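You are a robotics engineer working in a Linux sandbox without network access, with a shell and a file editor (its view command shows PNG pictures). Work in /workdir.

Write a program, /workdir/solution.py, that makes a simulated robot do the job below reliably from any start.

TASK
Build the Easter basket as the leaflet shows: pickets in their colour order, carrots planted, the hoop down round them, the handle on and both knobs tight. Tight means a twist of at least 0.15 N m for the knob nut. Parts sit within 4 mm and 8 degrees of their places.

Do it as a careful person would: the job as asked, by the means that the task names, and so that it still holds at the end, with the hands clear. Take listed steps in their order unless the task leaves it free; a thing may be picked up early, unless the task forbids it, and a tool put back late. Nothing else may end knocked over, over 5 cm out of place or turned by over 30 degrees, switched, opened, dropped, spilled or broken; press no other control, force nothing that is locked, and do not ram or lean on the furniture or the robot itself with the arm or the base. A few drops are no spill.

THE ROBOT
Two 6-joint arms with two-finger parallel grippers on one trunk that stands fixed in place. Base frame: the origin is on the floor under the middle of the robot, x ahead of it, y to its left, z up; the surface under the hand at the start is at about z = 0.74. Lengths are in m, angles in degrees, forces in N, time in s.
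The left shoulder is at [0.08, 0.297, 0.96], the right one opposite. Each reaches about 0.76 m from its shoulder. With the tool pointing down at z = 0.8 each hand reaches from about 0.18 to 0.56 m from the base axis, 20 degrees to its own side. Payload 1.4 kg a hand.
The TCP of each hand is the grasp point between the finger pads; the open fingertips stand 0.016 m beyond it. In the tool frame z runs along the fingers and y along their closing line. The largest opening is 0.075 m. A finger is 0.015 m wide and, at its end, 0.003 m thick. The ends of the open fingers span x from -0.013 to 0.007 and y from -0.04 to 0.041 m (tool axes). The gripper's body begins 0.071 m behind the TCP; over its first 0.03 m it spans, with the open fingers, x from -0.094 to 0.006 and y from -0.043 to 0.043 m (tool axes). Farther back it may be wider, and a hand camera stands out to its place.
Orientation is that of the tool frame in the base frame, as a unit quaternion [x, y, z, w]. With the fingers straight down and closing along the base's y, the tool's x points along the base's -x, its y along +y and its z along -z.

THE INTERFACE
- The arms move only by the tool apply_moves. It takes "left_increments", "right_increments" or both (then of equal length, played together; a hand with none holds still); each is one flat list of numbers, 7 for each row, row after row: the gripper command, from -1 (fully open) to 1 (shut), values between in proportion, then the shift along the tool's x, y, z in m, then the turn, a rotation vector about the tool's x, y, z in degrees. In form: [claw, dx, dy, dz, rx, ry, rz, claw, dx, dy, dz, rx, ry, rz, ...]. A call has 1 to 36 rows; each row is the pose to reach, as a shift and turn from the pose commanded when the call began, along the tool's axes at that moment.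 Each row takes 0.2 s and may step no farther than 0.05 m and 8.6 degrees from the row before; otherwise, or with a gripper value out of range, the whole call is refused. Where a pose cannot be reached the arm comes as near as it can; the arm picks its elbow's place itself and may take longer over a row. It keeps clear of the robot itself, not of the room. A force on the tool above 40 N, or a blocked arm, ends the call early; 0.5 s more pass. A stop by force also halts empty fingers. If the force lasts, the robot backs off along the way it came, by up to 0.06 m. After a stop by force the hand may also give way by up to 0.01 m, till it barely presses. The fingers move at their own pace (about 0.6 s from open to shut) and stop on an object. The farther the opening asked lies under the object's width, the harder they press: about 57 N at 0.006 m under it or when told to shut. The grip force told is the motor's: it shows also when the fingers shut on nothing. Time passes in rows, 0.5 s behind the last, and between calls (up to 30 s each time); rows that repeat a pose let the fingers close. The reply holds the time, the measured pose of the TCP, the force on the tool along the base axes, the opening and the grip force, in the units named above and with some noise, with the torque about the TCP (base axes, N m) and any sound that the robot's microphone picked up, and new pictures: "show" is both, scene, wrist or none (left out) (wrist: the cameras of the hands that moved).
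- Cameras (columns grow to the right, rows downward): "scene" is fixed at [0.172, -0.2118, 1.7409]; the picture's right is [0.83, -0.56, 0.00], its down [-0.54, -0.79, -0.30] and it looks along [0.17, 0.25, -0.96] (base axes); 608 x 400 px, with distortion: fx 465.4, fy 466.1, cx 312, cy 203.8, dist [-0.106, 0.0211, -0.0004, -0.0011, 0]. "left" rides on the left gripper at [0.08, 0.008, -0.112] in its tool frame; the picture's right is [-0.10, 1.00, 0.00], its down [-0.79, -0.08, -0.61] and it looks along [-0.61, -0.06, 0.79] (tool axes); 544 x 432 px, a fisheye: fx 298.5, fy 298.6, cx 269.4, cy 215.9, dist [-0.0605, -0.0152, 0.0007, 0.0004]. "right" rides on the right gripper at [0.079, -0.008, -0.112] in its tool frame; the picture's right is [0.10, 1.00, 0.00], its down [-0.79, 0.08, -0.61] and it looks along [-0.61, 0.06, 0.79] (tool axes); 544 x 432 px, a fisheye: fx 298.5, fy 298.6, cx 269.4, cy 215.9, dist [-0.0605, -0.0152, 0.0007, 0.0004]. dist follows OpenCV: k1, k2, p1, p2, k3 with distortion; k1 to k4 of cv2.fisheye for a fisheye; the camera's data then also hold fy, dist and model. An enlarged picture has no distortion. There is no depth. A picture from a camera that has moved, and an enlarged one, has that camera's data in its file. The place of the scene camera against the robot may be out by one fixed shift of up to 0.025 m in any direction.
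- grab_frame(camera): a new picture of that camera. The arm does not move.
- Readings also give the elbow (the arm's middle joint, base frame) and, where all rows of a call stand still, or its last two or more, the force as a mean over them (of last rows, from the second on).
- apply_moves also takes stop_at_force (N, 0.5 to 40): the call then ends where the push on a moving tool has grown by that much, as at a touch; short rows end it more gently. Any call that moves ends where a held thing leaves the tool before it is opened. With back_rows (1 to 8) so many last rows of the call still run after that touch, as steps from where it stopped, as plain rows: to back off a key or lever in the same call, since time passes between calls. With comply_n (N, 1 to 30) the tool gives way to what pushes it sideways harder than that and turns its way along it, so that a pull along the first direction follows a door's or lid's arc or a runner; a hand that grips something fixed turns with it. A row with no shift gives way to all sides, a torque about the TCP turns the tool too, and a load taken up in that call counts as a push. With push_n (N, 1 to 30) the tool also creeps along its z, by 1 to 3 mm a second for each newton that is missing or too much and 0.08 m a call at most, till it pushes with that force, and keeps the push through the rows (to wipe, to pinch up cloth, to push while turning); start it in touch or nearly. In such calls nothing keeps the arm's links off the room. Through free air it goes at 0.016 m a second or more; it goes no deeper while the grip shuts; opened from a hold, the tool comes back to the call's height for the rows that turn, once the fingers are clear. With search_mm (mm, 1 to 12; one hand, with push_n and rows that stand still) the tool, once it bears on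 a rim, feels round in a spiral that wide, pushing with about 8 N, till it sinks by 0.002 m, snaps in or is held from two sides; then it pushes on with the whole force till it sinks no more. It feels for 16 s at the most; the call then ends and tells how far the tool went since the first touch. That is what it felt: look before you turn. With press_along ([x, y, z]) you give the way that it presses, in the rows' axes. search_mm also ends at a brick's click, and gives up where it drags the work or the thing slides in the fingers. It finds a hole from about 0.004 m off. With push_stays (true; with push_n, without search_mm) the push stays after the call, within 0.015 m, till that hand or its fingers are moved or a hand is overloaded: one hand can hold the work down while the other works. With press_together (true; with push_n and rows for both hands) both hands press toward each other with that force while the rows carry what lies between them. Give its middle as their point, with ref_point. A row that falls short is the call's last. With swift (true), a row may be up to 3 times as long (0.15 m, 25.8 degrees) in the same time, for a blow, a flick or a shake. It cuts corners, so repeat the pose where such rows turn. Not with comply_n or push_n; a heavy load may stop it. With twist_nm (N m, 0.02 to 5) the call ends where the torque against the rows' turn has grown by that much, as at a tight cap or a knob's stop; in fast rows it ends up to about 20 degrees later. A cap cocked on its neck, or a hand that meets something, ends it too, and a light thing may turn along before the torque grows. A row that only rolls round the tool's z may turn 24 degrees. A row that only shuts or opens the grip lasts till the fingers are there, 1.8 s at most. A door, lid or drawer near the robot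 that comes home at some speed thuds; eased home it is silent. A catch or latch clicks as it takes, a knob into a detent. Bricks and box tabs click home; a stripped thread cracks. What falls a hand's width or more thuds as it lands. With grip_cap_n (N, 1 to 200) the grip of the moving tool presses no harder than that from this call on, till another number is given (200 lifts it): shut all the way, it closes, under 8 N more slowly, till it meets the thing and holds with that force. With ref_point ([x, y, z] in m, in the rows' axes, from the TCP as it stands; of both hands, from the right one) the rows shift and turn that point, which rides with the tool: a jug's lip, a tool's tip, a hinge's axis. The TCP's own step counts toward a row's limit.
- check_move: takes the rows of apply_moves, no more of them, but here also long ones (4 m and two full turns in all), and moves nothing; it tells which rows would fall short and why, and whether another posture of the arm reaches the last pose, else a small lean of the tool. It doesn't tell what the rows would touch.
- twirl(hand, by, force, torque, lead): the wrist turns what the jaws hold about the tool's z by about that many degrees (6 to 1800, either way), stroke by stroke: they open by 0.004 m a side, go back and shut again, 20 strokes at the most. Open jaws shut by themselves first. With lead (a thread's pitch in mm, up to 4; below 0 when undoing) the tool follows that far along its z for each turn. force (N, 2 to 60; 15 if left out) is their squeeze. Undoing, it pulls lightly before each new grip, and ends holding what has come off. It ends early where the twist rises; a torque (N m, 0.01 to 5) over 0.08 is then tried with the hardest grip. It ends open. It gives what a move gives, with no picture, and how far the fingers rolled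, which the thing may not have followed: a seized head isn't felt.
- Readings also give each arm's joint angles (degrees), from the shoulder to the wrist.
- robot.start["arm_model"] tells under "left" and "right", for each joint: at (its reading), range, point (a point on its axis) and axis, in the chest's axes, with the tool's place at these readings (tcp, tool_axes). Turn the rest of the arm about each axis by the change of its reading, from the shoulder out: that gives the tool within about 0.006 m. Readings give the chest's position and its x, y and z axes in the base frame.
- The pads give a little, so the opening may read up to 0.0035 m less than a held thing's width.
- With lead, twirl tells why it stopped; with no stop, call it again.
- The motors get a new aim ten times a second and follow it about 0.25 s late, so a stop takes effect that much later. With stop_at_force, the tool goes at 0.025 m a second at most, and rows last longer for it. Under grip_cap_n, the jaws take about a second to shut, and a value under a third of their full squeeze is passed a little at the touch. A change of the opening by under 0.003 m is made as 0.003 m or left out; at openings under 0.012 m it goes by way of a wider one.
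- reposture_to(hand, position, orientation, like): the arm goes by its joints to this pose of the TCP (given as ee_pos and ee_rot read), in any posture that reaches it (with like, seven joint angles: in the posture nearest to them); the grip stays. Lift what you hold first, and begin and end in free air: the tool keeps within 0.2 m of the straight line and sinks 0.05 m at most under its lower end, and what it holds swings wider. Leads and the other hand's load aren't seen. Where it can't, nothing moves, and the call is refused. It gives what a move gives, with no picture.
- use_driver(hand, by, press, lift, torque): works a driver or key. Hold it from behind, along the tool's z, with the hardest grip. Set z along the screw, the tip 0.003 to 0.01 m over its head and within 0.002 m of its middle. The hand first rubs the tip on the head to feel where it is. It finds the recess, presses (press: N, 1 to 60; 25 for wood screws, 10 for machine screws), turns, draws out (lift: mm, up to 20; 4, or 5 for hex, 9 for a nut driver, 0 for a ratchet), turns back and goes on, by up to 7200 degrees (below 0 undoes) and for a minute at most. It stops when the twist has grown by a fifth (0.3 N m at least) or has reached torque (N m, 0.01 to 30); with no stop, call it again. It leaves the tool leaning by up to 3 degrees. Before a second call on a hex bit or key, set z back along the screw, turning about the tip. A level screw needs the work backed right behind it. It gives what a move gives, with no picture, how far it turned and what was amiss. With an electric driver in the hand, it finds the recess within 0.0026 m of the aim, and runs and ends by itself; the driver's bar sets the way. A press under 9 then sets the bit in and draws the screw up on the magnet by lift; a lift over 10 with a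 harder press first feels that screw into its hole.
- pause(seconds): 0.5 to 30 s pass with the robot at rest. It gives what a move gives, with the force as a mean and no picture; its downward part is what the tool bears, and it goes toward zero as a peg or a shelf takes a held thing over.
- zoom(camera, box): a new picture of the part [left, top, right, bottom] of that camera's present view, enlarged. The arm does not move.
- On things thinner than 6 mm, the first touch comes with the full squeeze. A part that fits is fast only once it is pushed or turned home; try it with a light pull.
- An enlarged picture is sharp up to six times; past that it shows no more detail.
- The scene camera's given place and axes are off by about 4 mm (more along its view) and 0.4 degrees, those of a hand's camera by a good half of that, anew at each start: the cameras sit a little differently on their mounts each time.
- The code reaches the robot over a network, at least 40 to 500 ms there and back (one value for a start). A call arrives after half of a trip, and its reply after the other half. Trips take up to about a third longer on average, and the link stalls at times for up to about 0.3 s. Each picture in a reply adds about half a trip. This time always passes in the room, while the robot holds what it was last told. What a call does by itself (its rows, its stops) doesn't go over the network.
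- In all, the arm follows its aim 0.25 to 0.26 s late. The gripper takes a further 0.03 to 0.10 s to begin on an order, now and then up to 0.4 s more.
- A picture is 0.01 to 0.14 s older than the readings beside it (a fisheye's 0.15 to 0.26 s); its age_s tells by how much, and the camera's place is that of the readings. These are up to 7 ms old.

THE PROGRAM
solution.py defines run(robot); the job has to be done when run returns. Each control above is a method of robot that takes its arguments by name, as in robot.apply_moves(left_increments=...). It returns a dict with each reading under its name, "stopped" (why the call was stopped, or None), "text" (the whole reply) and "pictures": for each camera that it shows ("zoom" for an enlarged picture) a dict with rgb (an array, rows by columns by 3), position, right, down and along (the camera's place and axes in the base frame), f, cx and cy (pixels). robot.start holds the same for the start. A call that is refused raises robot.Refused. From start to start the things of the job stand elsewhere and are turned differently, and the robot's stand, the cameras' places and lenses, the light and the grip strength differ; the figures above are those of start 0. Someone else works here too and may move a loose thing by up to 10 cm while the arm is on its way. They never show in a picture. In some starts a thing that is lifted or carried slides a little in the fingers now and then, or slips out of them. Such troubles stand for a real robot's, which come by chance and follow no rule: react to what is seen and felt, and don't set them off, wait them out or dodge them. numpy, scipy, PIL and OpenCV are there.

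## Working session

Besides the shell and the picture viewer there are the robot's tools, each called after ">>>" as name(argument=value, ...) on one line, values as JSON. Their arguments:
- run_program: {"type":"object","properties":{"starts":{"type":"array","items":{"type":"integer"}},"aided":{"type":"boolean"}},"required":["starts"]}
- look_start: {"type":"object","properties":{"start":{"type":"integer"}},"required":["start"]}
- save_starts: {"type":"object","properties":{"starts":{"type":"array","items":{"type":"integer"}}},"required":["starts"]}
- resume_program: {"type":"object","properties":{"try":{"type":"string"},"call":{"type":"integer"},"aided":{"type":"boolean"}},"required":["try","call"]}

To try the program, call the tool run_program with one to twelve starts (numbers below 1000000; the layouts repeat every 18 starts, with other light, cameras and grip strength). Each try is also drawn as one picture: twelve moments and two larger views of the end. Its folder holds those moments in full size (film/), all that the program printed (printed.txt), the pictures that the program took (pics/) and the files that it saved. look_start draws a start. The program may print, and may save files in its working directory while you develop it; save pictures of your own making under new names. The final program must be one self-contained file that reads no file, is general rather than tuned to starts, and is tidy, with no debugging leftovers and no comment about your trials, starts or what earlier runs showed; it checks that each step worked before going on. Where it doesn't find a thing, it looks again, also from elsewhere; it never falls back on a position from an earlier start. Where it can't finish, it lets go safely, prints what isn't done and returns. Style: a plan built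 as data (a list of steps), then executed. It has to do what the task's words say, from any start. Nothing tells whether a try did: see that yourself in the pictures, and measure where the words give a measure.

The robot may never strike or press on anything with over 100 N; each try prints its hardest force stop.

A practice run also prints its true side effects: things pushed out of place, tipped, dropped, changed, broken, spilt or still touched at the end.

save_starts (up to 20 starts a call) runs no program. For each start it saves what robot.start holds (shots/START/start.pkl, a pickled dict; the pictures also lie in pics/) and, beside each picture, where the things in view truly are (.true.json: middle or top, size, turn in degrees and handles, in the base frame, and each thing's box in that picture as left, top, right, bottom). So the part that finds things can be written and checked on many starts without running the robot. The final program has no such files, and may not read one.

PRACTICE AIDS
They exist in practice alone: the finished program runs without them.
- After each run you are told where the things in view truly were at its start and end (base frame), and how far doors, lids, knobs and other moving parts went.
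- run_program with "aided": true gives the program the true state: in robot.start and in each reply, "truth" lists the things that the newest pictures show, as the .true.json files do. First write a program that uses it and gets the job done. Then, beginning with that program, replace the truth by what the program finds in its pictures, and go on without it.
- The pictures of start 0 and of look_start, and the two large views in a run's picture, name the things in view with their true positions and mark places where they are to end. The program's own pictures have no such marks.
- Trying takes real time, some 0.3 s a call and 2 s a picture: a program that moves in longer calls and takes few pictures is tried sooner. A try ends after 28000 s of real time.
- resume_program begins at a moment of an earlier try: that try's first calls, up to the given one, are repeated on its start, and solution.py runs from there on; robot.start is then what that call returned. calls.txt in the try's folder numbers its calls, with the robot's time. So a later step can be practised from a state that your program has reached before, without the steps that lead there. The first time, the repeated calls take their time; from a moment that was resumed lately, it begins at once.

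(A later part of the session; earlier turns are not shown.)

```bash
cd /workdir; wc -l src/*.py; cat src/k_build.py src/z_main.py; cat mk.sh lg.sh tr.sh build.sh
```

```text
   221 src/a_geometry.py
   160 src/b_parts.py
   335 src/c_sight.py
    54 src/d_arm.py
   219 src/e_belief.py
   208 src/f_hand.py
   139 src/g_cell.py
   174 src/h_plan.py
   184 src/i_job.py
   238 src/j_hands.py
   216 src/k_build.py
    11 src/z_main.py
  2159 total


# ---------------------------------------------------------------- the plan

Step = collections.namedtuple("Step", "title parts seat action finish last_move", defaults=("place", None, False))
PATIENCE, BOTHER = 8, 1.5
SUNK, INTO_HOLE = PLATE - HOLE_DEPTH, {"levels": [HOLE_DEPTH]}
OVER_POSTS = {"marks": [(-POST_X, 0, 0), (POST_X, 0, 0)], "watched": True}
NUT_SEAT = POST_TOP + HANDLE_FOOT

PLAN = [
    Step("far row of pickets", [(f"{c} picket", (x, ROW_Y, SUNK)) for c, x in zip(COLOURS[::-1], SLOT_X)], INTO_HOLE),
    Step("outer carrots", [("carrot", (x, 0, SUNK)) for x in HOLE_X[::2]], INTO_HOLE),
    Step("middle carrot", [("carrot", (HOLE_X[1], 0, SUNK))], INTO_HOLE),
    Step("near row of pickets", [(f"{c} picket", (x, -ROW_Y, SUNK)) for c, x in zip(COLOURS, SLOT_X)], INTO_HOLE),
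    Step("hoop", [("hoop", (0, 0, SHOULDER))], {"levels": [STUD_TOP - SHOULDER, POST_TOP - SHOULDER], "release": 27.0, **OVER_POSTS}),
    Step("handle", [("handle", (0, 0, POST_TOP))], {"levels": [STUD_TOP - POST_TOP], **OVER_POSTS}, last_move=True),
    Step("knobs", [("knob nut", (x, 0, NUT_SEAT)) for x in (-POST_X, POST_X)],
         {"levels": [STUD_TOP - NUT_SEAT], "release": 6.0, "watched": True, "spin": 75}, "screw_on", "tighten"),
]


class Builder(Handler):
    """Works through the plan."""

    def __init__(self, robot, plan):
        super().__init__(robot)
        self.plan, self.fitted, self.tables, self.ready_for = plan, {}, {}, None
        self.seats = [[Seat(self.base, at_mm(*at), kind=self.cell.kinds[kind], **step.seat) for kind, at in step.parts]
                      for step in plan]
        self.goals = sum(self.seats, [])

    def spare(self, goal):
        return [t for t in self.cell.things if t.kind is goal.kind and t not in self.fitted.values()]

    def handicaps(self, goal):
        """The better grasps for a goal, and how narrow each is there once the rest of that step is done."""
        if goal not in self.tables:
            k = next(k for k, goals in enumerate(self.seats) if goal in goals)
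            others = [carry(other.at, other.kind.shape.skin) for other in sum(self.seats[:k + 1], []) if other is not goal]
            cloud, place = np.vstack([self.base.shape.skin, *others]), at_mm(z=goal.release) @ goal.at
            grasps = [g for g in goal.kind.grasps if g.cost < 1.6 and not g.rough][::2 if goal.spin else 1]
            variants = goal.kind.variants[::3 if goal.spin else 1]
            table = np.array([[narrowness(Body.clearance, cloud, place, goal, g, v) for v in variants] for g in grasps])
            table = table if goal.kind.round else np.minimum(table, 2)
            usable = np.isfinite(table).any(0)
            self.tables[goal] = grasps, variants[usable], table[:, usable]
        return self.tables[goal]

    def awkwardness(self, poses, goals):
        """How ill the base at each of these poses would suit the worst of these goals."""
        worst = np.zeros(len(poses))
        for goal in goals:
            if goal not in self.fitted:
                grasps, variants, table = self.handicaps(goal)
                now = [Seat(None, t.pose()) for t in self.spare(goal)]
                then = [Seat(None, at @ goal.at, goal.levels, goal.release, spin=2 * goal.spin) for at in poses]
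                costs = []
                for hand in self.hands:
                    taking = reach_costs(hand, now, grasps, goal.kind.variants).min((0, 2))
                    taking = np.minimum(taking, 5 if self.spare(goal)[0] in self.loose else 9) - [g.cost for g in grasps]
                    costs.append((taking + (reach_costs(hand, then, grasps, variants) + table).min(2)).min(1))
                worst = np.maximum(worst, np.min(costs, 0))
        return worst

    def rehearse(self, at, steps):
        """By how much the rest of these steps would be harder than easy, were the base at that pose."""
        trial = copy.deepcopy(self, {id(x): x for x in (self.cell.robot, self.tables, *self.cell.kinds.values())})
        trial.base.put(None, at, SEATED)
        excess = 0.0
        for k in steps:
            while trial.todo(k):
                cost, goal, thing = trial.next_part(trial.todo(k))
                trial.settle(thing, goal)
                trial.fitted[goal], excess = thing, excess + np.clip(cost - 3, 0, 30)
        return excess

    def station(self, k):
        """The pose in which the base suits step k best, with an eye to the later steps and to the bother of moving it."""
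        base, steps = self.base, range(k, len(self.plan) if self.plan[k].last_move else k + 1)

        def rough_costs(poses):
            costs = np.minimum(self.awkwardness(poses, sum(self.seats[k:steps.stop], [])), 20)
            order = np.argsort(costs)[:250]
            later = [np.minimum(self.awkwardness(poses[order], goals), 7) for goals in self.seats[steps.stop:]]
            return order, costs[order] + 0.6 * sum(later)

        stays = base.pose() @ base.kind.variants[:1 if self.cell.riders(base) else 2]
        options = [(cost + self.rehearse(stays[i], steps), stays[i]) for i, cost in zip(*rough_costs(stays)) if not base.parent]
        poses, room = resting_places(table_room(self.cell, [base]), base.kind, np.eye(4), 3, range(0, 360, 15))
        poses, room, tried = poses[room > 8 * MM], room[room > 8 * MM], []
        order, costs = rough_costs(poses) if len(poses) else ([], 0)
        for cost, i in sorted(zip(costs + 4 * np.exp(-room[order] / (12 * MM)) + BOTHER, order)):
            best = min((option[0] for option in options), default=np.inf)
            if cost < best and len(tried) < 10 and all(abs(gap(at, poses[i]) * (1, 1, 0, 0, 0, 0.1)).max() > 0.02 for at in tried):
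                cost += plan_moves(self.cell, base, Seat(None, poses[i]), [])[0]
                if cost < best:
                    tried.append(poses[i])
                    options.append((cost + self.rehearse(poses[i], steps), poses[i]))
        if not options:
            raise Trouble("no room for the base")
        return min(options, key=lambda option: option[0])[1]

    def set_up(self, k):
        """Put the base where it suits step k."""
        seat = Seat(None, self.station(k))
        if np.abs(seat.miss(self.base)).max() > 0.1:
            self.bring(self.base, seat, self.place)
        if self.base.pose()[:3, 0] @ seat.at[:3, 0] < 0:
            self.base.turn_round()
        self.ready_for = k

    def todo(self, k):
        return [goal for goal in self.seats[k] if goal not in self.fitted]

    def next_part(self, goals):
        """The cost, the goal and the part: what is begun first, else the farthest goal, so that no neighbour hides it."""
        pairs = [(goal, thing) for goal in goals for thing in self.spare(goal)]
        pairs = ([(goal, thing) for goal, thing in pairs if thing.parent in self.hands and not self.occupant(goal)]
                 or [(goal, thing) for goal, thing in pairs if thing.seat is goal]
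                 or [(goal, thing) for goal, thing in pairs if thing.seat in self.goals] or pairs)
        last = max((goal for goal, _ in pairs), key=lambda g: np.linalg.norm(g.pose()[:3, 3] - SHOULDER_AT["left"]))
        return min(((self.moves_for(thing, goal)[0], goal, thing) for goal, thing in pairs if goal is last), key=lambda part: part[0])

    def take_stock(self):
        """After trouble: notice what has left the fingers, and find whatever has got away."""
        for hand in self.hands:
            thing = hand.held()
            if thing and not hand.holds(hand.grasp):
                thing.found = False
                thing.put(None, thing.pose(), np.zeros((6, 6)))
                self.let_go(hand, hand.grasp)
            elif thing and not thing.found:
                self.feel_for(hand, thing)
        for thing in self.loose + self.pickets + self.carrots:
            if not thing.found:
                self.locate(thing)
        self.fitted = {goal: thing for goal, thing in self.fitted.items() if goal.has(thing)}

    def advance(self, k):
        """Fit one more part of step k."""
        step, kinds_due = self.plan[k], [goal.kind for goal in self.todo(k) if not self.occupant(goal)]
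        held = [hand.held() for hand in self.hands if hand.held()]
        strays = [t for t in self.cell.things if t.seat in self.goals and t not in self.fitted.values()]
        for thing in held + strays:
            if thing is not self.base and thing.kind not in kinds_due and not (thing.seat in self.todo(k) and thing.seat.kind is thing.kind):
                self.bring(thing, self.spare_place(thing), self.place)
        if self.ready_for != k and not any(hand.held() not in (None, self.base) for hand in self.hands):
            self.set_up(k)
        cost, goal, thing = self.next_part(self.todo(k))
        if cost == np.inf and thing.parent in self.hands:
            self.bring(thing, self.spare_place(thing), self.place)
            raise Trouble(f"the {thing.name} cannot be brought with the base as it stands")
        if not (step.finish and thing.seat is goal):
            self.bring(thing, goal, getattr(self, step.action))
        if step.finish:
            getattr(self, step.finish)(thing, goal)
        if not goal.has(thing):
            raise Trouble(f"the {thing.name} does not sit right")
        self.fitted[goal] = thing

    def inspect(self):
        """Look the basket over, and doubt each part that no view confirms."""
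        verdicts = {thing: [] for thing in self.fitted.values()}
        for other in self.hands:
            hand = self.call_witness(other, carry(self.base.pose(), [(0, 0, 0.19)]))
            if hand:
                self.look(hand, self.base)
                view = self.cell.view(hand.name, self.base.corners())
                for thing, seen in verdicts.items():
                    seen.append(self.cell.measure(view, thing))
            if all(True in seen for seen in verdicts.values()):
                break
        for thing, seen in verdicts.items():
            if False in seen and True not in seen:
                raise Lost(thing)

    def undone(self):
        return [k for k in range(len(self.plan)) if self.todo(k)]

    def work(self):
        """Do the steps in their order, each checked before the next, trying again after trouble."""
        troubles, checked, record = 0, 0, 0
        while troubles < PATIENCE and checked < len(self.plan):
            try:
                if not self.cell.backdrop.found:
                    self.survey()
                self.take_stock()
                k = min(self.undone(), default=len(self.plan))
                if checked < k:
                    self.inspect()
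                    checked = k if all(goal.has(thing) for goal, thing in self.fitted.items()) else checked
                else:
                    checked = k
                    self.advance(k)
                if len(self.fitted) > record:
                    troubles, record = 0, len(self.fitted)
            except Trouble as trouble:
                troubles, self.ready_for = troubles + 1, None
                print(f"Trying again: {trouble}.")

    def stand_back(self):
        """Put down what is held, and take the hands away."""
        for hand in self.hands:
            thing = hand.held()
            with contextlib.suppress(Trouble):
                if thing:
                    self.bring(thing, self.spare_place(thing), self.place)
            with contextlib.suppress(Trouble):
                if hand.held():
                    hand.glide(shift(z=TABLE - thing.corners()[:, 2].min()) @ hand.pose(), stop_at_force=8)
            with contextlib.suppress(Trouble):
                if hand.held():
                    thing.put(None, thing.pose(), SEATED)
                    self.let_go(hand, hand.grasp)
                hand.park()


def run(robot):
    builder = Builder(robot, PLAN)
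    try:
        builder.work()
    except Exception as error:
        print(f"Stopped by {error!r}.")
    builder.stand_back()
    undone = [PLAN[k].title for k in builder.undone()]
    print(f"Not done: {', '.join(undone)}." if undone else "The basket is built.")
#!/bin/sh
# mk.sh LIMIT [NNN_startS call]
cd /workdir; if [ -n "$2" ]; then F="'$2/cp/$3.pkl'"; else F=None; fi
printf "PATIENCE = ${P:-1}\nLIMIT = $1\nFROM = $F\n" > dev/_cfg.py
./build.sh dev/rec.py dev/log.py dev/_cfg.py ${MAIN:-dev/y3.py}
#!/bin/sh
# lg.sh RUN START FROM TO [see]: the log between these calls
awk -v a=$3 -v b=$4 '{ if (match(substr($0,1,10), /\[[0-9]+\]/)) n=substr($0,RSTART+1,RLENGTH-2)+0; if (n>=a && n<=b) print }' /workdir/runs/$1_start$2/log.txt | if [ -z "$5" ]; then grep -v " see "; else grep -v "rack share"; fi | sed 's/  */ /g; s/ M \[[^]]*\]//; s/\[ /[/g; s/ \]/]/g' | cut -c1-140
#!/bin/sh
# tr.sh NNN... : the outline of runs
for d in /workdir/runs/$1_start${2:-*}; do echo "$(basename $d): $(python3 - $d <<'PY'
import sys,re
out=[];n=0
for l in open(sys.argv[1]+'/log.txt'):
    m=re.search(r'\[(\d+)\]',l[:12]); n=int(m[1]) if m else n
    if l.startswith('== TAKE'): w=l.split(); out.append(w[2][0]+':'+w[3][:4]+('*' if 'rough' in l else ''))
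    elif 'BLOCKED' in l:
        k=l.split()[1]
        if k!='1': out.pop()
        out.append('b'+k)
    elif l.startswith('== LOWER') and ' base [' not in l: out.append('>stop')
    elif l.startswith('== TIGHTEN'): out.append('T'+l.split()[2][0])
    elif l.startswith('== LOCATE'): out.append('LOC')
    elif l.startswith('Trying'): out.append('!!%d(%s)'%(n,l[14:80].strip()))
    elif l.startswith('FITTED'): out.append('+')
print(' '.join(out).replace(' +','+'), '| calls', n)
PY
)"; done
#!/bin/sh
cd /workdir && cat src/[a-y]_*.py "$@" > solution.py && python3 -c "import ast;ast.parse(open('/workdir/solution.py').read())"
```

```bash
cd /workdir; cat src/j_hands.py
```

```text
PRESS = 10.0
TIGHT_TWIST, JOINT_DRAG, TWIST_PER_DEGREE = 0.15, 0.1, 0.01
TIGHT_READING = 1.5 * TIGHT_TWIST + JOINT_DRAG


class Handler(Finder):
    """Takes things and puts them into their seats."""

    def approach(self, hand, thing, grasp, variant):
        """Bring the open fingers round a thing, looking on the way."""
        def tool(back):
            return thing.pose() @ variant @ grasp.at @ at_mm(z=-back)

        for other in self.hands:
            if other is not hand:
                other.park()
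        hand.travel(tool(grasp.approach), grasp.open)
        self.look(hand, thing.parent, thing)
        if np.linalg.norm(gap(tool(0), hand.pose())[:2]) > 3 * MM:
            hand.glide(tool(grasp.approach), free=True)
            self.look(hand, thing.parent, thing)
        hand.glide(tool(18), 4 * MM, free=True)
        self.look_closely(hand, thing.parent, thing)
        hand.glide(tool(0), 4 * MM)

    def look_closely(self, hand, host, thing):
        self.look(hand, host, thing, marks=thing.corners() if thing.shape.size < SMALL else None)

    def pinch(self, hand, thing, grasp, variant):
        self.look_closely(hand, thing.parent, thing)
        tool = thing.pose() @ variant @ grasp.at
        if np.linalg.norm(gap(tool, hand.pose())[:3] * (1, 1, 0.6)) > 1.2 * MM:
            hand.glide(tool, 2 * MM)
        hand.grip(grasp.shut)
        if not hand.holds(grasp):
            raise Trouble(f"the fingers missed the {thing.name}")

    def take(self, hand, thing, grasp, variant):
        try:
            self.approach(hand, thing, grasp, variant)
            self.pinch(hand, thing, grasp, variant)
        except Trouble:
            grasp.cost += 0.7 * thing.found
            self.withdraw(hand, grasp)
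            raise
        self.hold(hand, thing, grasp, variant)

    def hold(self, hand, thing, grasp, variant):
        """The fingers have closed and centred the thing between them; lift it clear."""
        depth, host = thing.depth(), thing.parent
        off = gap(variant @ grasp.at, inverse(thing.pose()) @ hand.pose()) * (1, 0, 1, 0, 1, 0) * (not grasp.rough)
        at = inverse(nudged(grasp.at if thing.kind.round else variant @ grasp.at, off))
        thing.put(hand, at, doubt_at(at, (1, 0.2, 1), (4, 3, 2) if grasp.rough else (0.3, 1.5, 0.4)))
        hand.grasp, hand.failures = grasp, 0
        if host:
            self.jostle(host)
        clear, extra = at_mm(z=depth + 14) @ hand.pose(), 0.0
        for _ in range(3):
            hand.glide(shift(z=extra) @ clear, 3 * MM)
            missing = clear[2, 3] - hand.pose()[2, 3]
            if missing < 7 * MM:
                break
            extra += missing
        self.look_closely(hand, host, thing)

    def feel_for(self, hand, thing):
        """A thing is still in the fingers, but not as it was: measure it there anew."""
        self.rise(hand)
        view, before = self.wide_view(hand), thing.at
        for wider in (4, 16):
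            thing.put(hand, before, thing.unrest() * wider + doubt(1, 2))
            if self.cell.measure(view, thing):
                break
        else:
            thing.put(hand, before, thing.unrest())
        thing.found = True

    @staticmethod
    def jostle(thing, millimetres=0.7):
        """A touch may have shifted what the thing stands on."""
        while thing.parent:
            thing = thing.parent
        thing.loosen(doubt_at(pose(thing.at[:3, :3]), (millimetres, millimetres, 0), (0, 0, 0.6 * millimetres)))

    def let_go(self, hand, grasp):
        """Open, and draw the fingers back the way they came."""
        hand.ease()
        hand.grip(grasp.open)
        hand.glide(hand.raised(hand.pose() @ at_mm(z=-grasp.approach), 0), 5 * MM)

    def withdraw(self, hand, grasp):
        """Let go, if the fingers are round anything at all."""
        if hand.room(hand.body(), hand.pose(), self.cell.cloud(hand)) < 12 * MM or hand.opening < grasp.open:
            self.let_go(hand, grasp)

    def lower(self, hand, thing, seat, variant):
        """Bring a held thing over its seat and down past every edge on the way."""
        def tool(height, aim=(0, 0, 0)):
            return at_mm(z=height) @ seat.pose() @ at_mm(*aim[:2]) @ about("z", aim[2]) @ variant @ inverse(thing.at)

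        def marks(level):
            around = block((-25, 25), (-25, 25), (-12 - 70 * seat.watched, 25))
            return carry(at_mm(z=level) @ seat.pose(), (seat.marks[:, None] + around).reshape(-1, 3) * MM)

        def watch(level):
            for onlooker in filter(None, (witness, hand)):
                self.look(onlooker, seat.host, thing, marks=marks(level))

        def other_hand():
            skin = hand_shape(round(hand.width)).skin
            keep_out = [carry(tool(0) if not seat.spin else spun(tool(0), seat.pose()[:3, 3], a), skin) for a in range(0, seat.spin + 1, 30)]
            return self.call_witness(hand, carry(at_mm(z=seat.levels[-1]) @ seat.pose(), seat.marks * MM), np.vstack(keep_out))

        hand.travel(tool(seat.hover))
        self.look(hand, seat.host, thing)
        witness = other_hand() if seat.watched else None
        for level in seat.levels:
            blocked, drift = [], np.zeros(3)
            while len(blocked) < 21:
                aim, anew = seat.next_aim(blocked), len(blocked) % 3 == 0 or len(blocked) == 1
                hand.glide(tool(level + (13 if anew else 8), aim - drift), 3 * MM)
                if len(blocked) == 3 and not seat.watched:
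                    witness = other_hand()
                if anew:
                    watch(level)
                hand.glide(tool(level - 8, aim - drift), 4 * MM)
                self.jostle(seat.host)
                if seat.spin:
                    watch(level)
                miss = seat.miss(thing)
                if miss.height < max(level - 3.5, seat.release + 1.5):
                    break
                blocked.append(np.array([miss.x, miss.y, miss.turn]))
                drift += np.clip(blocked[-1] - aim, -1, 1) * (0.4, 0.4, 0.4 * (len(seat.marks) > 1))
                thing.loosen(thing.unrest() / 100)
            else:
                hand.glide(tool(seat.hover), 3 * MM)
                raise Trouble(f"the {thing.name} does not go down")
        if not seat.spin:
            hand.glide(tool(seat.release - 3 * (seat.release == 0)), 2 * MM)
        if seat.miss(thing).height > seat.release + 6.5:
            hand.glide(tool(seat.hover), 3 * MM)
            raise Trouble(f"the {thing.name} stops short of its seat")

    def place(self, hand, thing, seat, variant):
        self.lower(hand, thing, seat, variant)
        if seat.host:
            self.settle(thing, seat, variant)
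        else:
            miss = seat.at @ variant @ inverse(thing.pose())
            at = spun(seat.at @ variant, seat.at[:3, 3], yaw_of(miss))
            at[:2, 3] = thing.pose()[:2, 3]
            thing.put(None, at, doubt_at(pose(at[:3, :3]), (5, 5, 0.2), (0.05, 0.05, 3)))
        self.let_go(hand, hand.grasp)
        self.look(hand, seat.host, thing)

    def screw_on(self, hand, nut, seat, variant):
        """Set a nut on its stud and give it a first turn."""
        self.lower(hand, nut, seat, variant)
        self.settle(nut, seat, at_mm(z=seat.release))
        try:
            self.stroke(hand, nut, seat.spin)
        finally:
            self.let_go(hand, hand.grasp)

    def stroke(self, hand, nut, degrees):
        """Turn a gripped nut, pressing down so that the basket stays put. Returns the turn made and the twist felt."""
        start, done, twist = hand.pose(), 0.0, 0.0
        axis = carry(start, carry(inverse(start), nut.middle()) * (1, 0, 1))
        while done < degrees and twist < TIGHT_READING:
            free = (nut.seat.miss(nut).height - 1.5) / PITCH * 360
            step = min(degrees - done, max(free, np.clip((TIGHT_READING + 0.03 - twist) / TWIST_PER_DEGREE, 5, 24)))
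            angles = np.r_[np.linspace(done, done + step, int(step / 7) + 2)[1:], [done + step] * 2]
            hand.sweep([spun(start, axis, a) for a in angles], press=PRESS)
            done, twist = done + step, hand.moment[2]
            nut.at = nut.at @ at_mm(z=-step / 360 * PITCH)
        nut.loosen(doubt((0, 0, 0.15), 0))
        self.jostle(nut, 2.5)
        return done, twist

    def tighten(self, nut, seat):
        """Screw a nut down stroke by stroke, till it resists with the twist that is asked for."""
        hand, grasp, variant, spin = plan_strokes(self.cell, nut, seat)
        try:
            self.approach(hand, nut, grasp, variant)
            for _ in range(int(9 * 360 / spin)):
                self.pinch(hand, nut, grasp, variant)
                done, twist = self.stroke(hand, nut, spin)
                if twist >= TIGHT_READING:
                    return
                hand.ease()
                hand.grip(grasp.open)
                self.look_closely(hand, seat.host, nut)
                hand.sweep([nut.pose() @ about("z", -a) @ variant @ grasp.at for a in np.r_[np.arange(done - 15, 0, -15), 0, 0]], swift=True)
            raise Trouble("the knob nut does not get tight")
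        finally:
            self.withdraw(hand, grasp)

    def stops(self, thing, goal):
        """Where the thing might be put down on its way, to be taken anew."""
        seats = [seat for seat in self.free_seats(thing) if seat is not goal and seat is not thing.seat]
        room, rng = table_room(self.cell, [thing]), np.random.default_rng(0)
        for rest in thing.kind.rests[thing in self.pickets + self.carrots:]:
            poses, left = resting_places(room, thing.kind, rest, 5, range(0, 360, 30))
            seats += [Seat(None, at) for at in rng.permutation(poses[left > 18 * MM])[:60]]
        return seats

    def spare_place(self, thing):
        """Where a thing can be put aside: in its rack, or else nearby on the table."""
        seats = [seat for seat in self.stops(thing, None) if seat not in self.goals]
        for seat in sorted(seats, key=lambda seat: np.linalg.norm(seat.pose()[:3, 3] - thing.middle()) - bool(seat.host)):
            if plan_moves(self.cell, thing, seat, [])[1]:
                return seat
        raise Trouble(f"no room for the {thing.name}")

    def moves_for(self, thing, goal):
        cost, moves = plan_moves(self.cell, thing, goal, [])
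        if cost < 12 + 2 * (thing.parent in self.hands) or moves and thing is self.base:
            return cost, moves
        return plan_moves(self.cell, thing, goal, self.stops(thing, goal))

    def bring(self, thing, goal, finish):
        """Take the thing and carry it to its goal, by way of stops if need be; `finish` puts it there."""
        for _ in range(8):
            moves = self.moves_for(thing, goal)[1]
            if not moves:
                raise Trouble(f"no way to bring the {thing.name}")
            seat, hand, grasp, variant = moves[thing.parent in self.hands]
            if thing.parent is not hand:
                self.take(hand, thing, grasp, variant)
            elif seat is goal:
                hand.failures += 1
                return finish(hand, thing, seat, variant)
            else:
                self.place(hand, thing, seat, variant)
        raise Trouble(f"the {thing.name} does not get to its place")
```

```bash
cd /workdir; cat src/i_job.py src/g_cell.py
```

```text
# ---------------------------------------------------------------- the work

class Lost(Trouble):
    """A thing is not where it was believed to be."""

    def __init__(self, thing):
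        super().__init__(f"the {thing.name} is not where it was")
        thing.found = False


SEATED = doubt((0.4, 0.4, 0.4), (1.5, 1.5, 1.0))
LOOKOUTS = ((0.30, 0.23, 0, -5), (0.30, 0.04, -15, -5), (0.42, 0.12, -10, 12))
SPARE_LOOKOUTS = ((0.36, 0.30, -60, 10), (0.34, -0.02, 30, 10), (0.45, 0.2, -90, 20), (0.27, 0.12, -70, 0))
KIT_AREA = (abs(AREA - (0.42, -0.04)) < (0.29, 0.42)).all(-1)


class Finder:
    """Finds the things of the kit, at first and whenever one has got away."""

    def __init__(self, robot):
        self.cell = cell = Cell(robot)
        self.hands = list(cell.hands.values())
        self.loose = [cell.add(kind) for kind in ("base", "picket rack", "carrot rack", "hoop", "handle", "knob nut", "knob nut")]
        self.base, self.picket_rack, self.carrot_rack = self.loose[:3]
        self.pickets = [cell.add(colour + " picket") for colour in COLOURS * 2]
        self.carrots = [cell.add("carrot") for _ in RACK_HOLES]
        self.rack_slots = [Seat(self.picket_rack, at, [12.7]) for at in RACK_SLOTS]
        self.rack_holes = [Seat(self.carrot_rack, at, [12.7]) for at in RACK_HOLES]
        self.goals = []
        for thing, seat in zip(self.pickets + self.carrots, self.rack_slots + self.rack_holes):
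            self.settle(thing, seat)

    @staticmethod
    def settle(thing, seat, offset=np.eye(4)):
        thing.put(seat.host, seat.at @ offset, SEATED)
        thing.seat = seat

    def rise(self, hand):
        """Straight up, till the hand and what it holds are above the whole kit."""
        low = carry(hand.pose(), hand.body().corners)[:, 2].min()
        for height in np.diff(np.linspace(0, max(TABLE + 0.2 - low, 0), 3)):
            if height > 5 * MM:
                hand.glide(hand.raised(hand.pose(), height), 12 * MM)

    def scene_views(self, middles, size):
        for hand in self.hands:
            self.rise(hand)
            hand.park()
        for middle in middles:
            yield self.cell.view("scene", np.r_[middle[:2], TABLE] + ring(size / 2, 0))

    def lookout_views(self, lookouts, hands):
        for hand in hands:
            for x, y, yaw, tilt in lookouts:
                tool = shift(x, y * hand.side, 0.97) @ grasp_frame(yaw * hand.side, tilt)
                try:
                    hand.travel(hand.raised(tool, 0.07 * bool(hand.held())), None if hand.held() else 75)
                except Trouble:
                    continue
                yield self.wide_view(hand)
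            hand.park()

    def wide_view(self, hand):
        view = self.cell.view(hand.name)
        if not hand.held():
            self.cell.measure_fingers(view)
        return view

    def colours_in(self, view):
        """How much of each colour a view shows at the top of each picket in the rack."""
        back = inverse(self.cell.cameras[view.camera].pose())
        tops = np.array([carry(back @ seat.pose(), block((-6, 0, 6), (0,), (68, 74, 80)) * MM) for seat in self.rack_slots])
        return np.array([(sampled(view.painted(c), view.project(tops)) * view.shows(tops)).mean(1) for c in COLOURS * 2])

    def survey(self):
        """Find everything, and let both arms learn their errors from it."""
        cell, colours = self.cell, np.zeros((8, 8))
        views = itertools.chain(self.scene_views([(0.42, y) for y in (0.15, -0.03, -0.21)], 0.5),
                                self.lookout_views(LOOKOUTS, self.hands[::-1]), [None],
                                self.lookout_views(SPARE_LOOKOUTS, self.hands))
        for view in views:
            order = linear_sum_assignment(-colours)[1]
            if view is None and all(t.found for t in self.loose) and colours[range(8), order].min() > 0.7:
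                break
            for thing in sorted(self.loose, key=lambda t: not t.found) if view else ():
                if thing.found:
                    cell.measure(view, thing)
                elif cell.spot(view, thing, KIT_AREA, thing.kind.rests[:1]):
                    for rider in cell.things:
                        rider.found |= rider.rides_on(thing)
            if view and self.picket_rack.found:
                colours += self.colours_in(view)
        for hand in self.hands:
            hand.park()
        missing = [t.name for t in self.loose if not t.found]
        if missing:
            raise Trouble("not found: " + ", ".join(missing))
        for picket, slot in zip(self.pickets, order):
            self.settle(picket, self.rack_slots[slot])
        cell.note_ground(*self.loose)

    def free_seats(self, thing):
        """The empty slots or holes that the thing would go into."""
        family = next((group for group in (self.pickets, self.carrots) if thing in group), [thing])
        seats = self.rack_slots if thing in self.pickets else self.rack_holes if thing in self.carrots else []
        seats = seats + [goal for goal in self.goals if goal.kind in [t.kind for t in family]]
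        return [seat for seat in seats if self.occupant(seat) in (None, thing)]

    def occupant(self, seat):
        return next((thing for thing in self.cell.things if thing.seat is seat), None)

    def near_views(self, point):
        for hand in self.hands:
            if np.linalg.norm((hand.pose()[:3, 3] - point)[:2]) < 0.25:
                self.rise(hand)
                yield self.wide_view(hand)

    def in_a_seat(self, view, thing):
        before = thing.pose()
        for seat in self.free_seats(thing):
            self.settle(thing, seat)
            if seat.host.found and self.cell.measure(view, thing):
                thing.found = True
                return True
        thing.put(None, before, np.zeros((6, 6)))
        return False

    def locate(self, thing):
        """Find a thing again that is not where it was."""
        cell, last = self.cell, thing.middle()
        thing.put(None, thing.pose(), np.zeros((6, 6)))
        allowed = np.linalg.norm(AREA - last[:2], axis=-1) < 0.3
        hands = sorted(self.hands, key=lambda hand: -hand.side * last[1])
        for view in itertools.chain(self.near_views(last), self.scene_views([last], 0.36),
                                    self.lookout_views(LOOKOUTS + SPARE_LOOKOUTS, hands)):
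            self.measure_all(view)
            if cell.spot(view, thing, allowed, thing.kind.rests) or self.in_a_seat(view, thing):
                if thing in self.loose:
                    cell.note_ground(thing)
                return
        raise Trouble(f"the {thing.name} is nowhere to be seen")

    def measure_all(self, view, first=()):
        """Measure these things and then all that stand on the table; returns what came of the first."""
        seen = [self.cell.measure(view, thing) for thing in first]
        for thing in self.loose:
            if thing.found and thing.parent is None and thing not in first:
                self.cell.measure(view, thing)
        return seen

    def call_witness(self, worker, marks, keep_out=np.zeros((0, 3))):
        """Bring the idle hand to where its camera sees the marks from another side; None if there is no such place."""
        hand = next(other for other in self.hands if other is not worker)
        middle, cloud, options = marks.mean(0), np.vstack([self.cell.cloud(hand), keep_out]), []
        things = cKDTree(self.cell.cloud(worker))
        first = unit((middle - self.cell.cameras[worker.name].pose()[:3, 3]) * (1, 1, 0))
        for yaw, dip, distance in itertools.product(range(0, 360, 15), (15, 25, 35, 45), (0.25, 0.3, 0.35, 0.42)):
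            sight = (about("z", yaw) @ about("y", dip))[:3, 0]
            eye, frame = middle - distance * sight, grasp_frame(yaw, 68 - dip)
            tool = shift(*eye) @ frame @ shift(*-self.cell.mounts[hand.name][:3, 3])
            options.append((abs(sight @ first) + dip / 80 + 2 * distance, eye, tool))
        slack = hand.slack(np.array([tool for _, _, tool in options]))
        for _, eye, tool in sorted(itertools.compress(options, slack > 4), key=lambda option: option[0]):
            rays = np.linspace(marks + (eye - marks) * 0.12, middle + (eye - middle) * 0.5, 30).reshape(-1, 3)
            if (hand.room(open_hand(75), tool, cloud, 50 * MM) > 45 * MM and things.query(rays)[0].min() > 12 * MM
                    and worker.room(open_hand(round(worker.width)), worker.pose(), rays) > 5 * MM):
                with contextlib.suppress(Trouble):
                    hand.travel(tool, 75)
                    return hand
        return None

    def look(self, hand, *things, marks=None):
        """Measure things with a hand's camera, enlarged on the marks if there are any. Raises if one is gone."""
        things, seen = [thing for thing in things if thing], [None]
        if marks is not None:
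            view = self.cell.view(hand.name, marks)
            seen = [self.cell.measure(view, thing) for thing in things]
        if marks is None or False in seen:
            seen = self.measure_all(self.wide_view(hand), things)
        if False in seen:
            raise Lost(things[seen.index(False)])
        return all(seen)


# ---------------------------------------------------------------- looking

SMALL = 0.12


class Cell:
    """The robot, its cameras and the things before it."""

    def __init__(self, robot):
        self.robot, self.belief, self.things, self.kinds = robot, Belief(), [], kinds()
        self.hands = {name: Hand(self, name, robot.start) for name in HANDS}
        self.lenses = {name: Lens(picture) for name, picture in robot.start["pictures"].items()}
        self.balance = {name: table_tone(picture) for name, picture in robot.start["pictures"].items()}
        self.mounts = {name: inverse(told_pose(robot.start, name)) @ self.lenses[name].told for name in HANDS}
        self.cameras = {name: Node(self.belief, self.mounts[name], doubt(2.2, 0.25), self.hands[name]) for name in HANDS}
        self.cameras["scene"] = Node(self.belief, self.lenses["scene"].told, doubt(15, 0.5))
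        self.trunk, self.backdrop = self.add("trunk"), self.add("backdrop")
        self.trunk.found, self.ground = True, np.zeros((0, 2))

    def add(self, kind):
        self.things.append(Thing(self.belief, self.kinds[kind]))
        return self.things[-1]

    def call(self, method, **arguments):
        try:
            reply = getattr(self.robot, method)(**arguments)
        except self.robot.Refused as refusal:
            raise Trouble(f"{method} was refused: {refusal}") from None
        for name, hand in self.hands.items():
            if name + "_force" in reply:
                hand.read(reply)
        return reply

    def riders(self, node):
        return [thing for thing in self.things if thing.rides_on(node)]

    def scenery(self, without):
        """Surface points of all things, less one and what rides on it."""
        return np.vstack([carry(t.pose(), t.shape.skin) for t in self.things
                          if t.found and t is not without and not t.rides_on(without)])

    def cloud(self, hand):
        """Surface points of all that stands in this hand's way."""
        return np.vstack([self.scenery(hand)] + [other.skin() for other in self.hands.values() if other is not hand])

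    def note_ground(self, *things):
        """Where a part of the kit has stood is free table; the leaflet stands behind all of that."""
        self.ground = np.vstack([self.ground] + [t.corners()[:, :2] for t in things])
        self.backdrop.at, self.backdrop.found = shift(self.ground[:, 0].max() + 18 * MM, 0, TABLE), True

    def view(self, camera, points=None):
        """A new picture, enlarged on these points of the room if any are given."""
        if points is None:
            picture = self.call("grab_frame", camera=camera)["pictures"][camera]
        else:
            lens = self.lenses[camera]
            pixels = lens.project(carry(inverse(self.cameras[camera].pose()), points))
            half = np.clip(np.ptp(pixels, axis=0).max() / 2 + 10, 46, 150)
            middle = np.clip((pixels.min(0) + pixels.max(0)) / 2, half, lens.size - half)
            picture = self.call("zoom", camera=camera, box=[int(v) for v in (*middle - half, *middle + half)])["pictures"]["zoom"]
        view = View(camera, picture, self.balance[camera])
        if camera in self.hands:
            self.hands[camera].moved_to(joints_for(camera, view.told @ inverse(self.mounts[camera])))
        return view

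    def screens(self, camera, node):
        """The things that may hide a node from a camera at that pose."""
        return [(t.shape, inverse(node.pose() if t.rides_on(node) else camera) @ t.pose(), t.rides_on(node))
                for t in self.things if (t.found or t.rides_on(node)) and t not in (node, self.backdrop)]

    def fit(self, view, node, shape, spread):
        camera = self.cameras[view.camera].pose()
        hands = [(hand_shape(round(h.width)), inverse(camera) @ h.pose(), False) for h in self.hands.values() if h is not node]
        return track(view, shape, inverse(camera) @ node.pose(), spread + doubt(0.15, 0.1), self.screens(camera, node) + hands)

    def accept(self, view, node, fit):
        """Learn from a fit. A hand's camera hardly tells how far off a small thing in its own fingers is."""
        floor = doubt(0.08, 0.06)
        if node.parent is self.hands.get(view.camera, self) and node.shape.size < SMALL:
            sight = unit(inverse(fit.place)[:3, 3])
            vague = np.array([np.r_[sight * 15 * MM, 0, 0, 0], np.r_[0, 0, 0, np.cross(sight, (0, 0, 10 * DEG))]])
            floor = floor + vague.T @ vague
        soften = np.linalg.inv(np.eye(6) + fit.information @ floor)
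        self.belief.learn(self.cameras[view.camera], node, fit.place, soften @ fit.information, soften @ fit.pull)

    def measure(self, view, thing):
        """Learn a thing's pose from a view. False if it is not about where it is believed, None if it is out of sight."""
        expected, spread = self.belief.expect(self.cameras[view.camera], thing)
        fit = self.fit(view, thing, thing.shape, spread)
        if fit.count < (15 if fit.seen > 0.1 else 40) or np.trace(spread[:3, :3]) > (thing.shape.size / 2) ** 2:
            return None
        if fit.share < 0.85:
            wider = self.fit(view, thing, thing.shape, spread + thing.unrest())
            fit = wider if wider.share > fit.share + 0.06 and wider.count > 0.6 * fit.count else fit
        if fit.fair < 0.7:
            return False
        if fit.share < 0.45:
            return None
        if fit.surprise(expected, spread + doubt(0.15, 0.1), thing.unrest()) > 14:
            thing.loosen(thing.unrest())
        self.accept(view, thing, fit)
        return True

    def measure_fingers(self, view):
        hand = self.hands[view.camera]
        fit = self.fit(view, hand, hand_shape(round(hand.width)), self.belief.expect(self.cameras[view.camera], hand)[1])
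        if fit.share > 0.7:
            self.accept(view, hand, fit)

    def overlaps(self, thing):
        """Whether the thing is believed to be where another one is."""
        body = Body([(thing.shape, np.eye(4))])
        others = [carry(t.pose(), t.shape.skin) for t in self.things
                  if t.found and t not in (thing, self.backdrop, self.trunk, thing.parent) and not t.rides_on(thing)]
        twins = [t for t in self.things if t.found and t is not thing and t.kind is thing.kind]
        return (any(np.linalg.norm(t.middle() - thing.middle()) < 12 * MM for t in twins)
                or bool(others) and body.clearance(thing.pose(), np.vstack(others), floor=0) < -6 * MM)

    def spot(self, view, thing, allowed, rests):
        """Look for a thing all over a view."""
        camera, best, before = self.cameras[view.camera], (0.74, None, None), thing.pose()
        for guess in likely_poses(view, camera.pose(), thing.kind, rests, allowed):
            guess = max(guess @ thing.kind.variants, key=lambda turned: (turned * before)[:3, :3].sum())
            thing.put(None, guess, np.zeros((6, 6)))
            fit = self.fit(view, thing, thing.shape, doubt_at(pose(guess[:3, :3]), (4, 4, 6), (1.5, 1.5, 4)))
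            merit = fit.share * min(1, 0.5 + fit.seen)
            if fit.count >= 25 and merit > best[0] and not self.overlaps(thing):
                best = merit, guess, fit
        _, guess, fit = best
        if fit is not None:
            thing.put(None, guess, doubt_at(pose(guess[:3, :3]), (60, 60, 0.2), (0.05, 0.05, 30)))
            thing.found = fit.surprise(*self.belief.expect(camera, thing), doubt(100, 30)) < 30
        if thing.found:
            self.accept(view, thing, fit)
        else:
            thing.put(None, before, np.zeros((6, 6)))
        return thing.found
```

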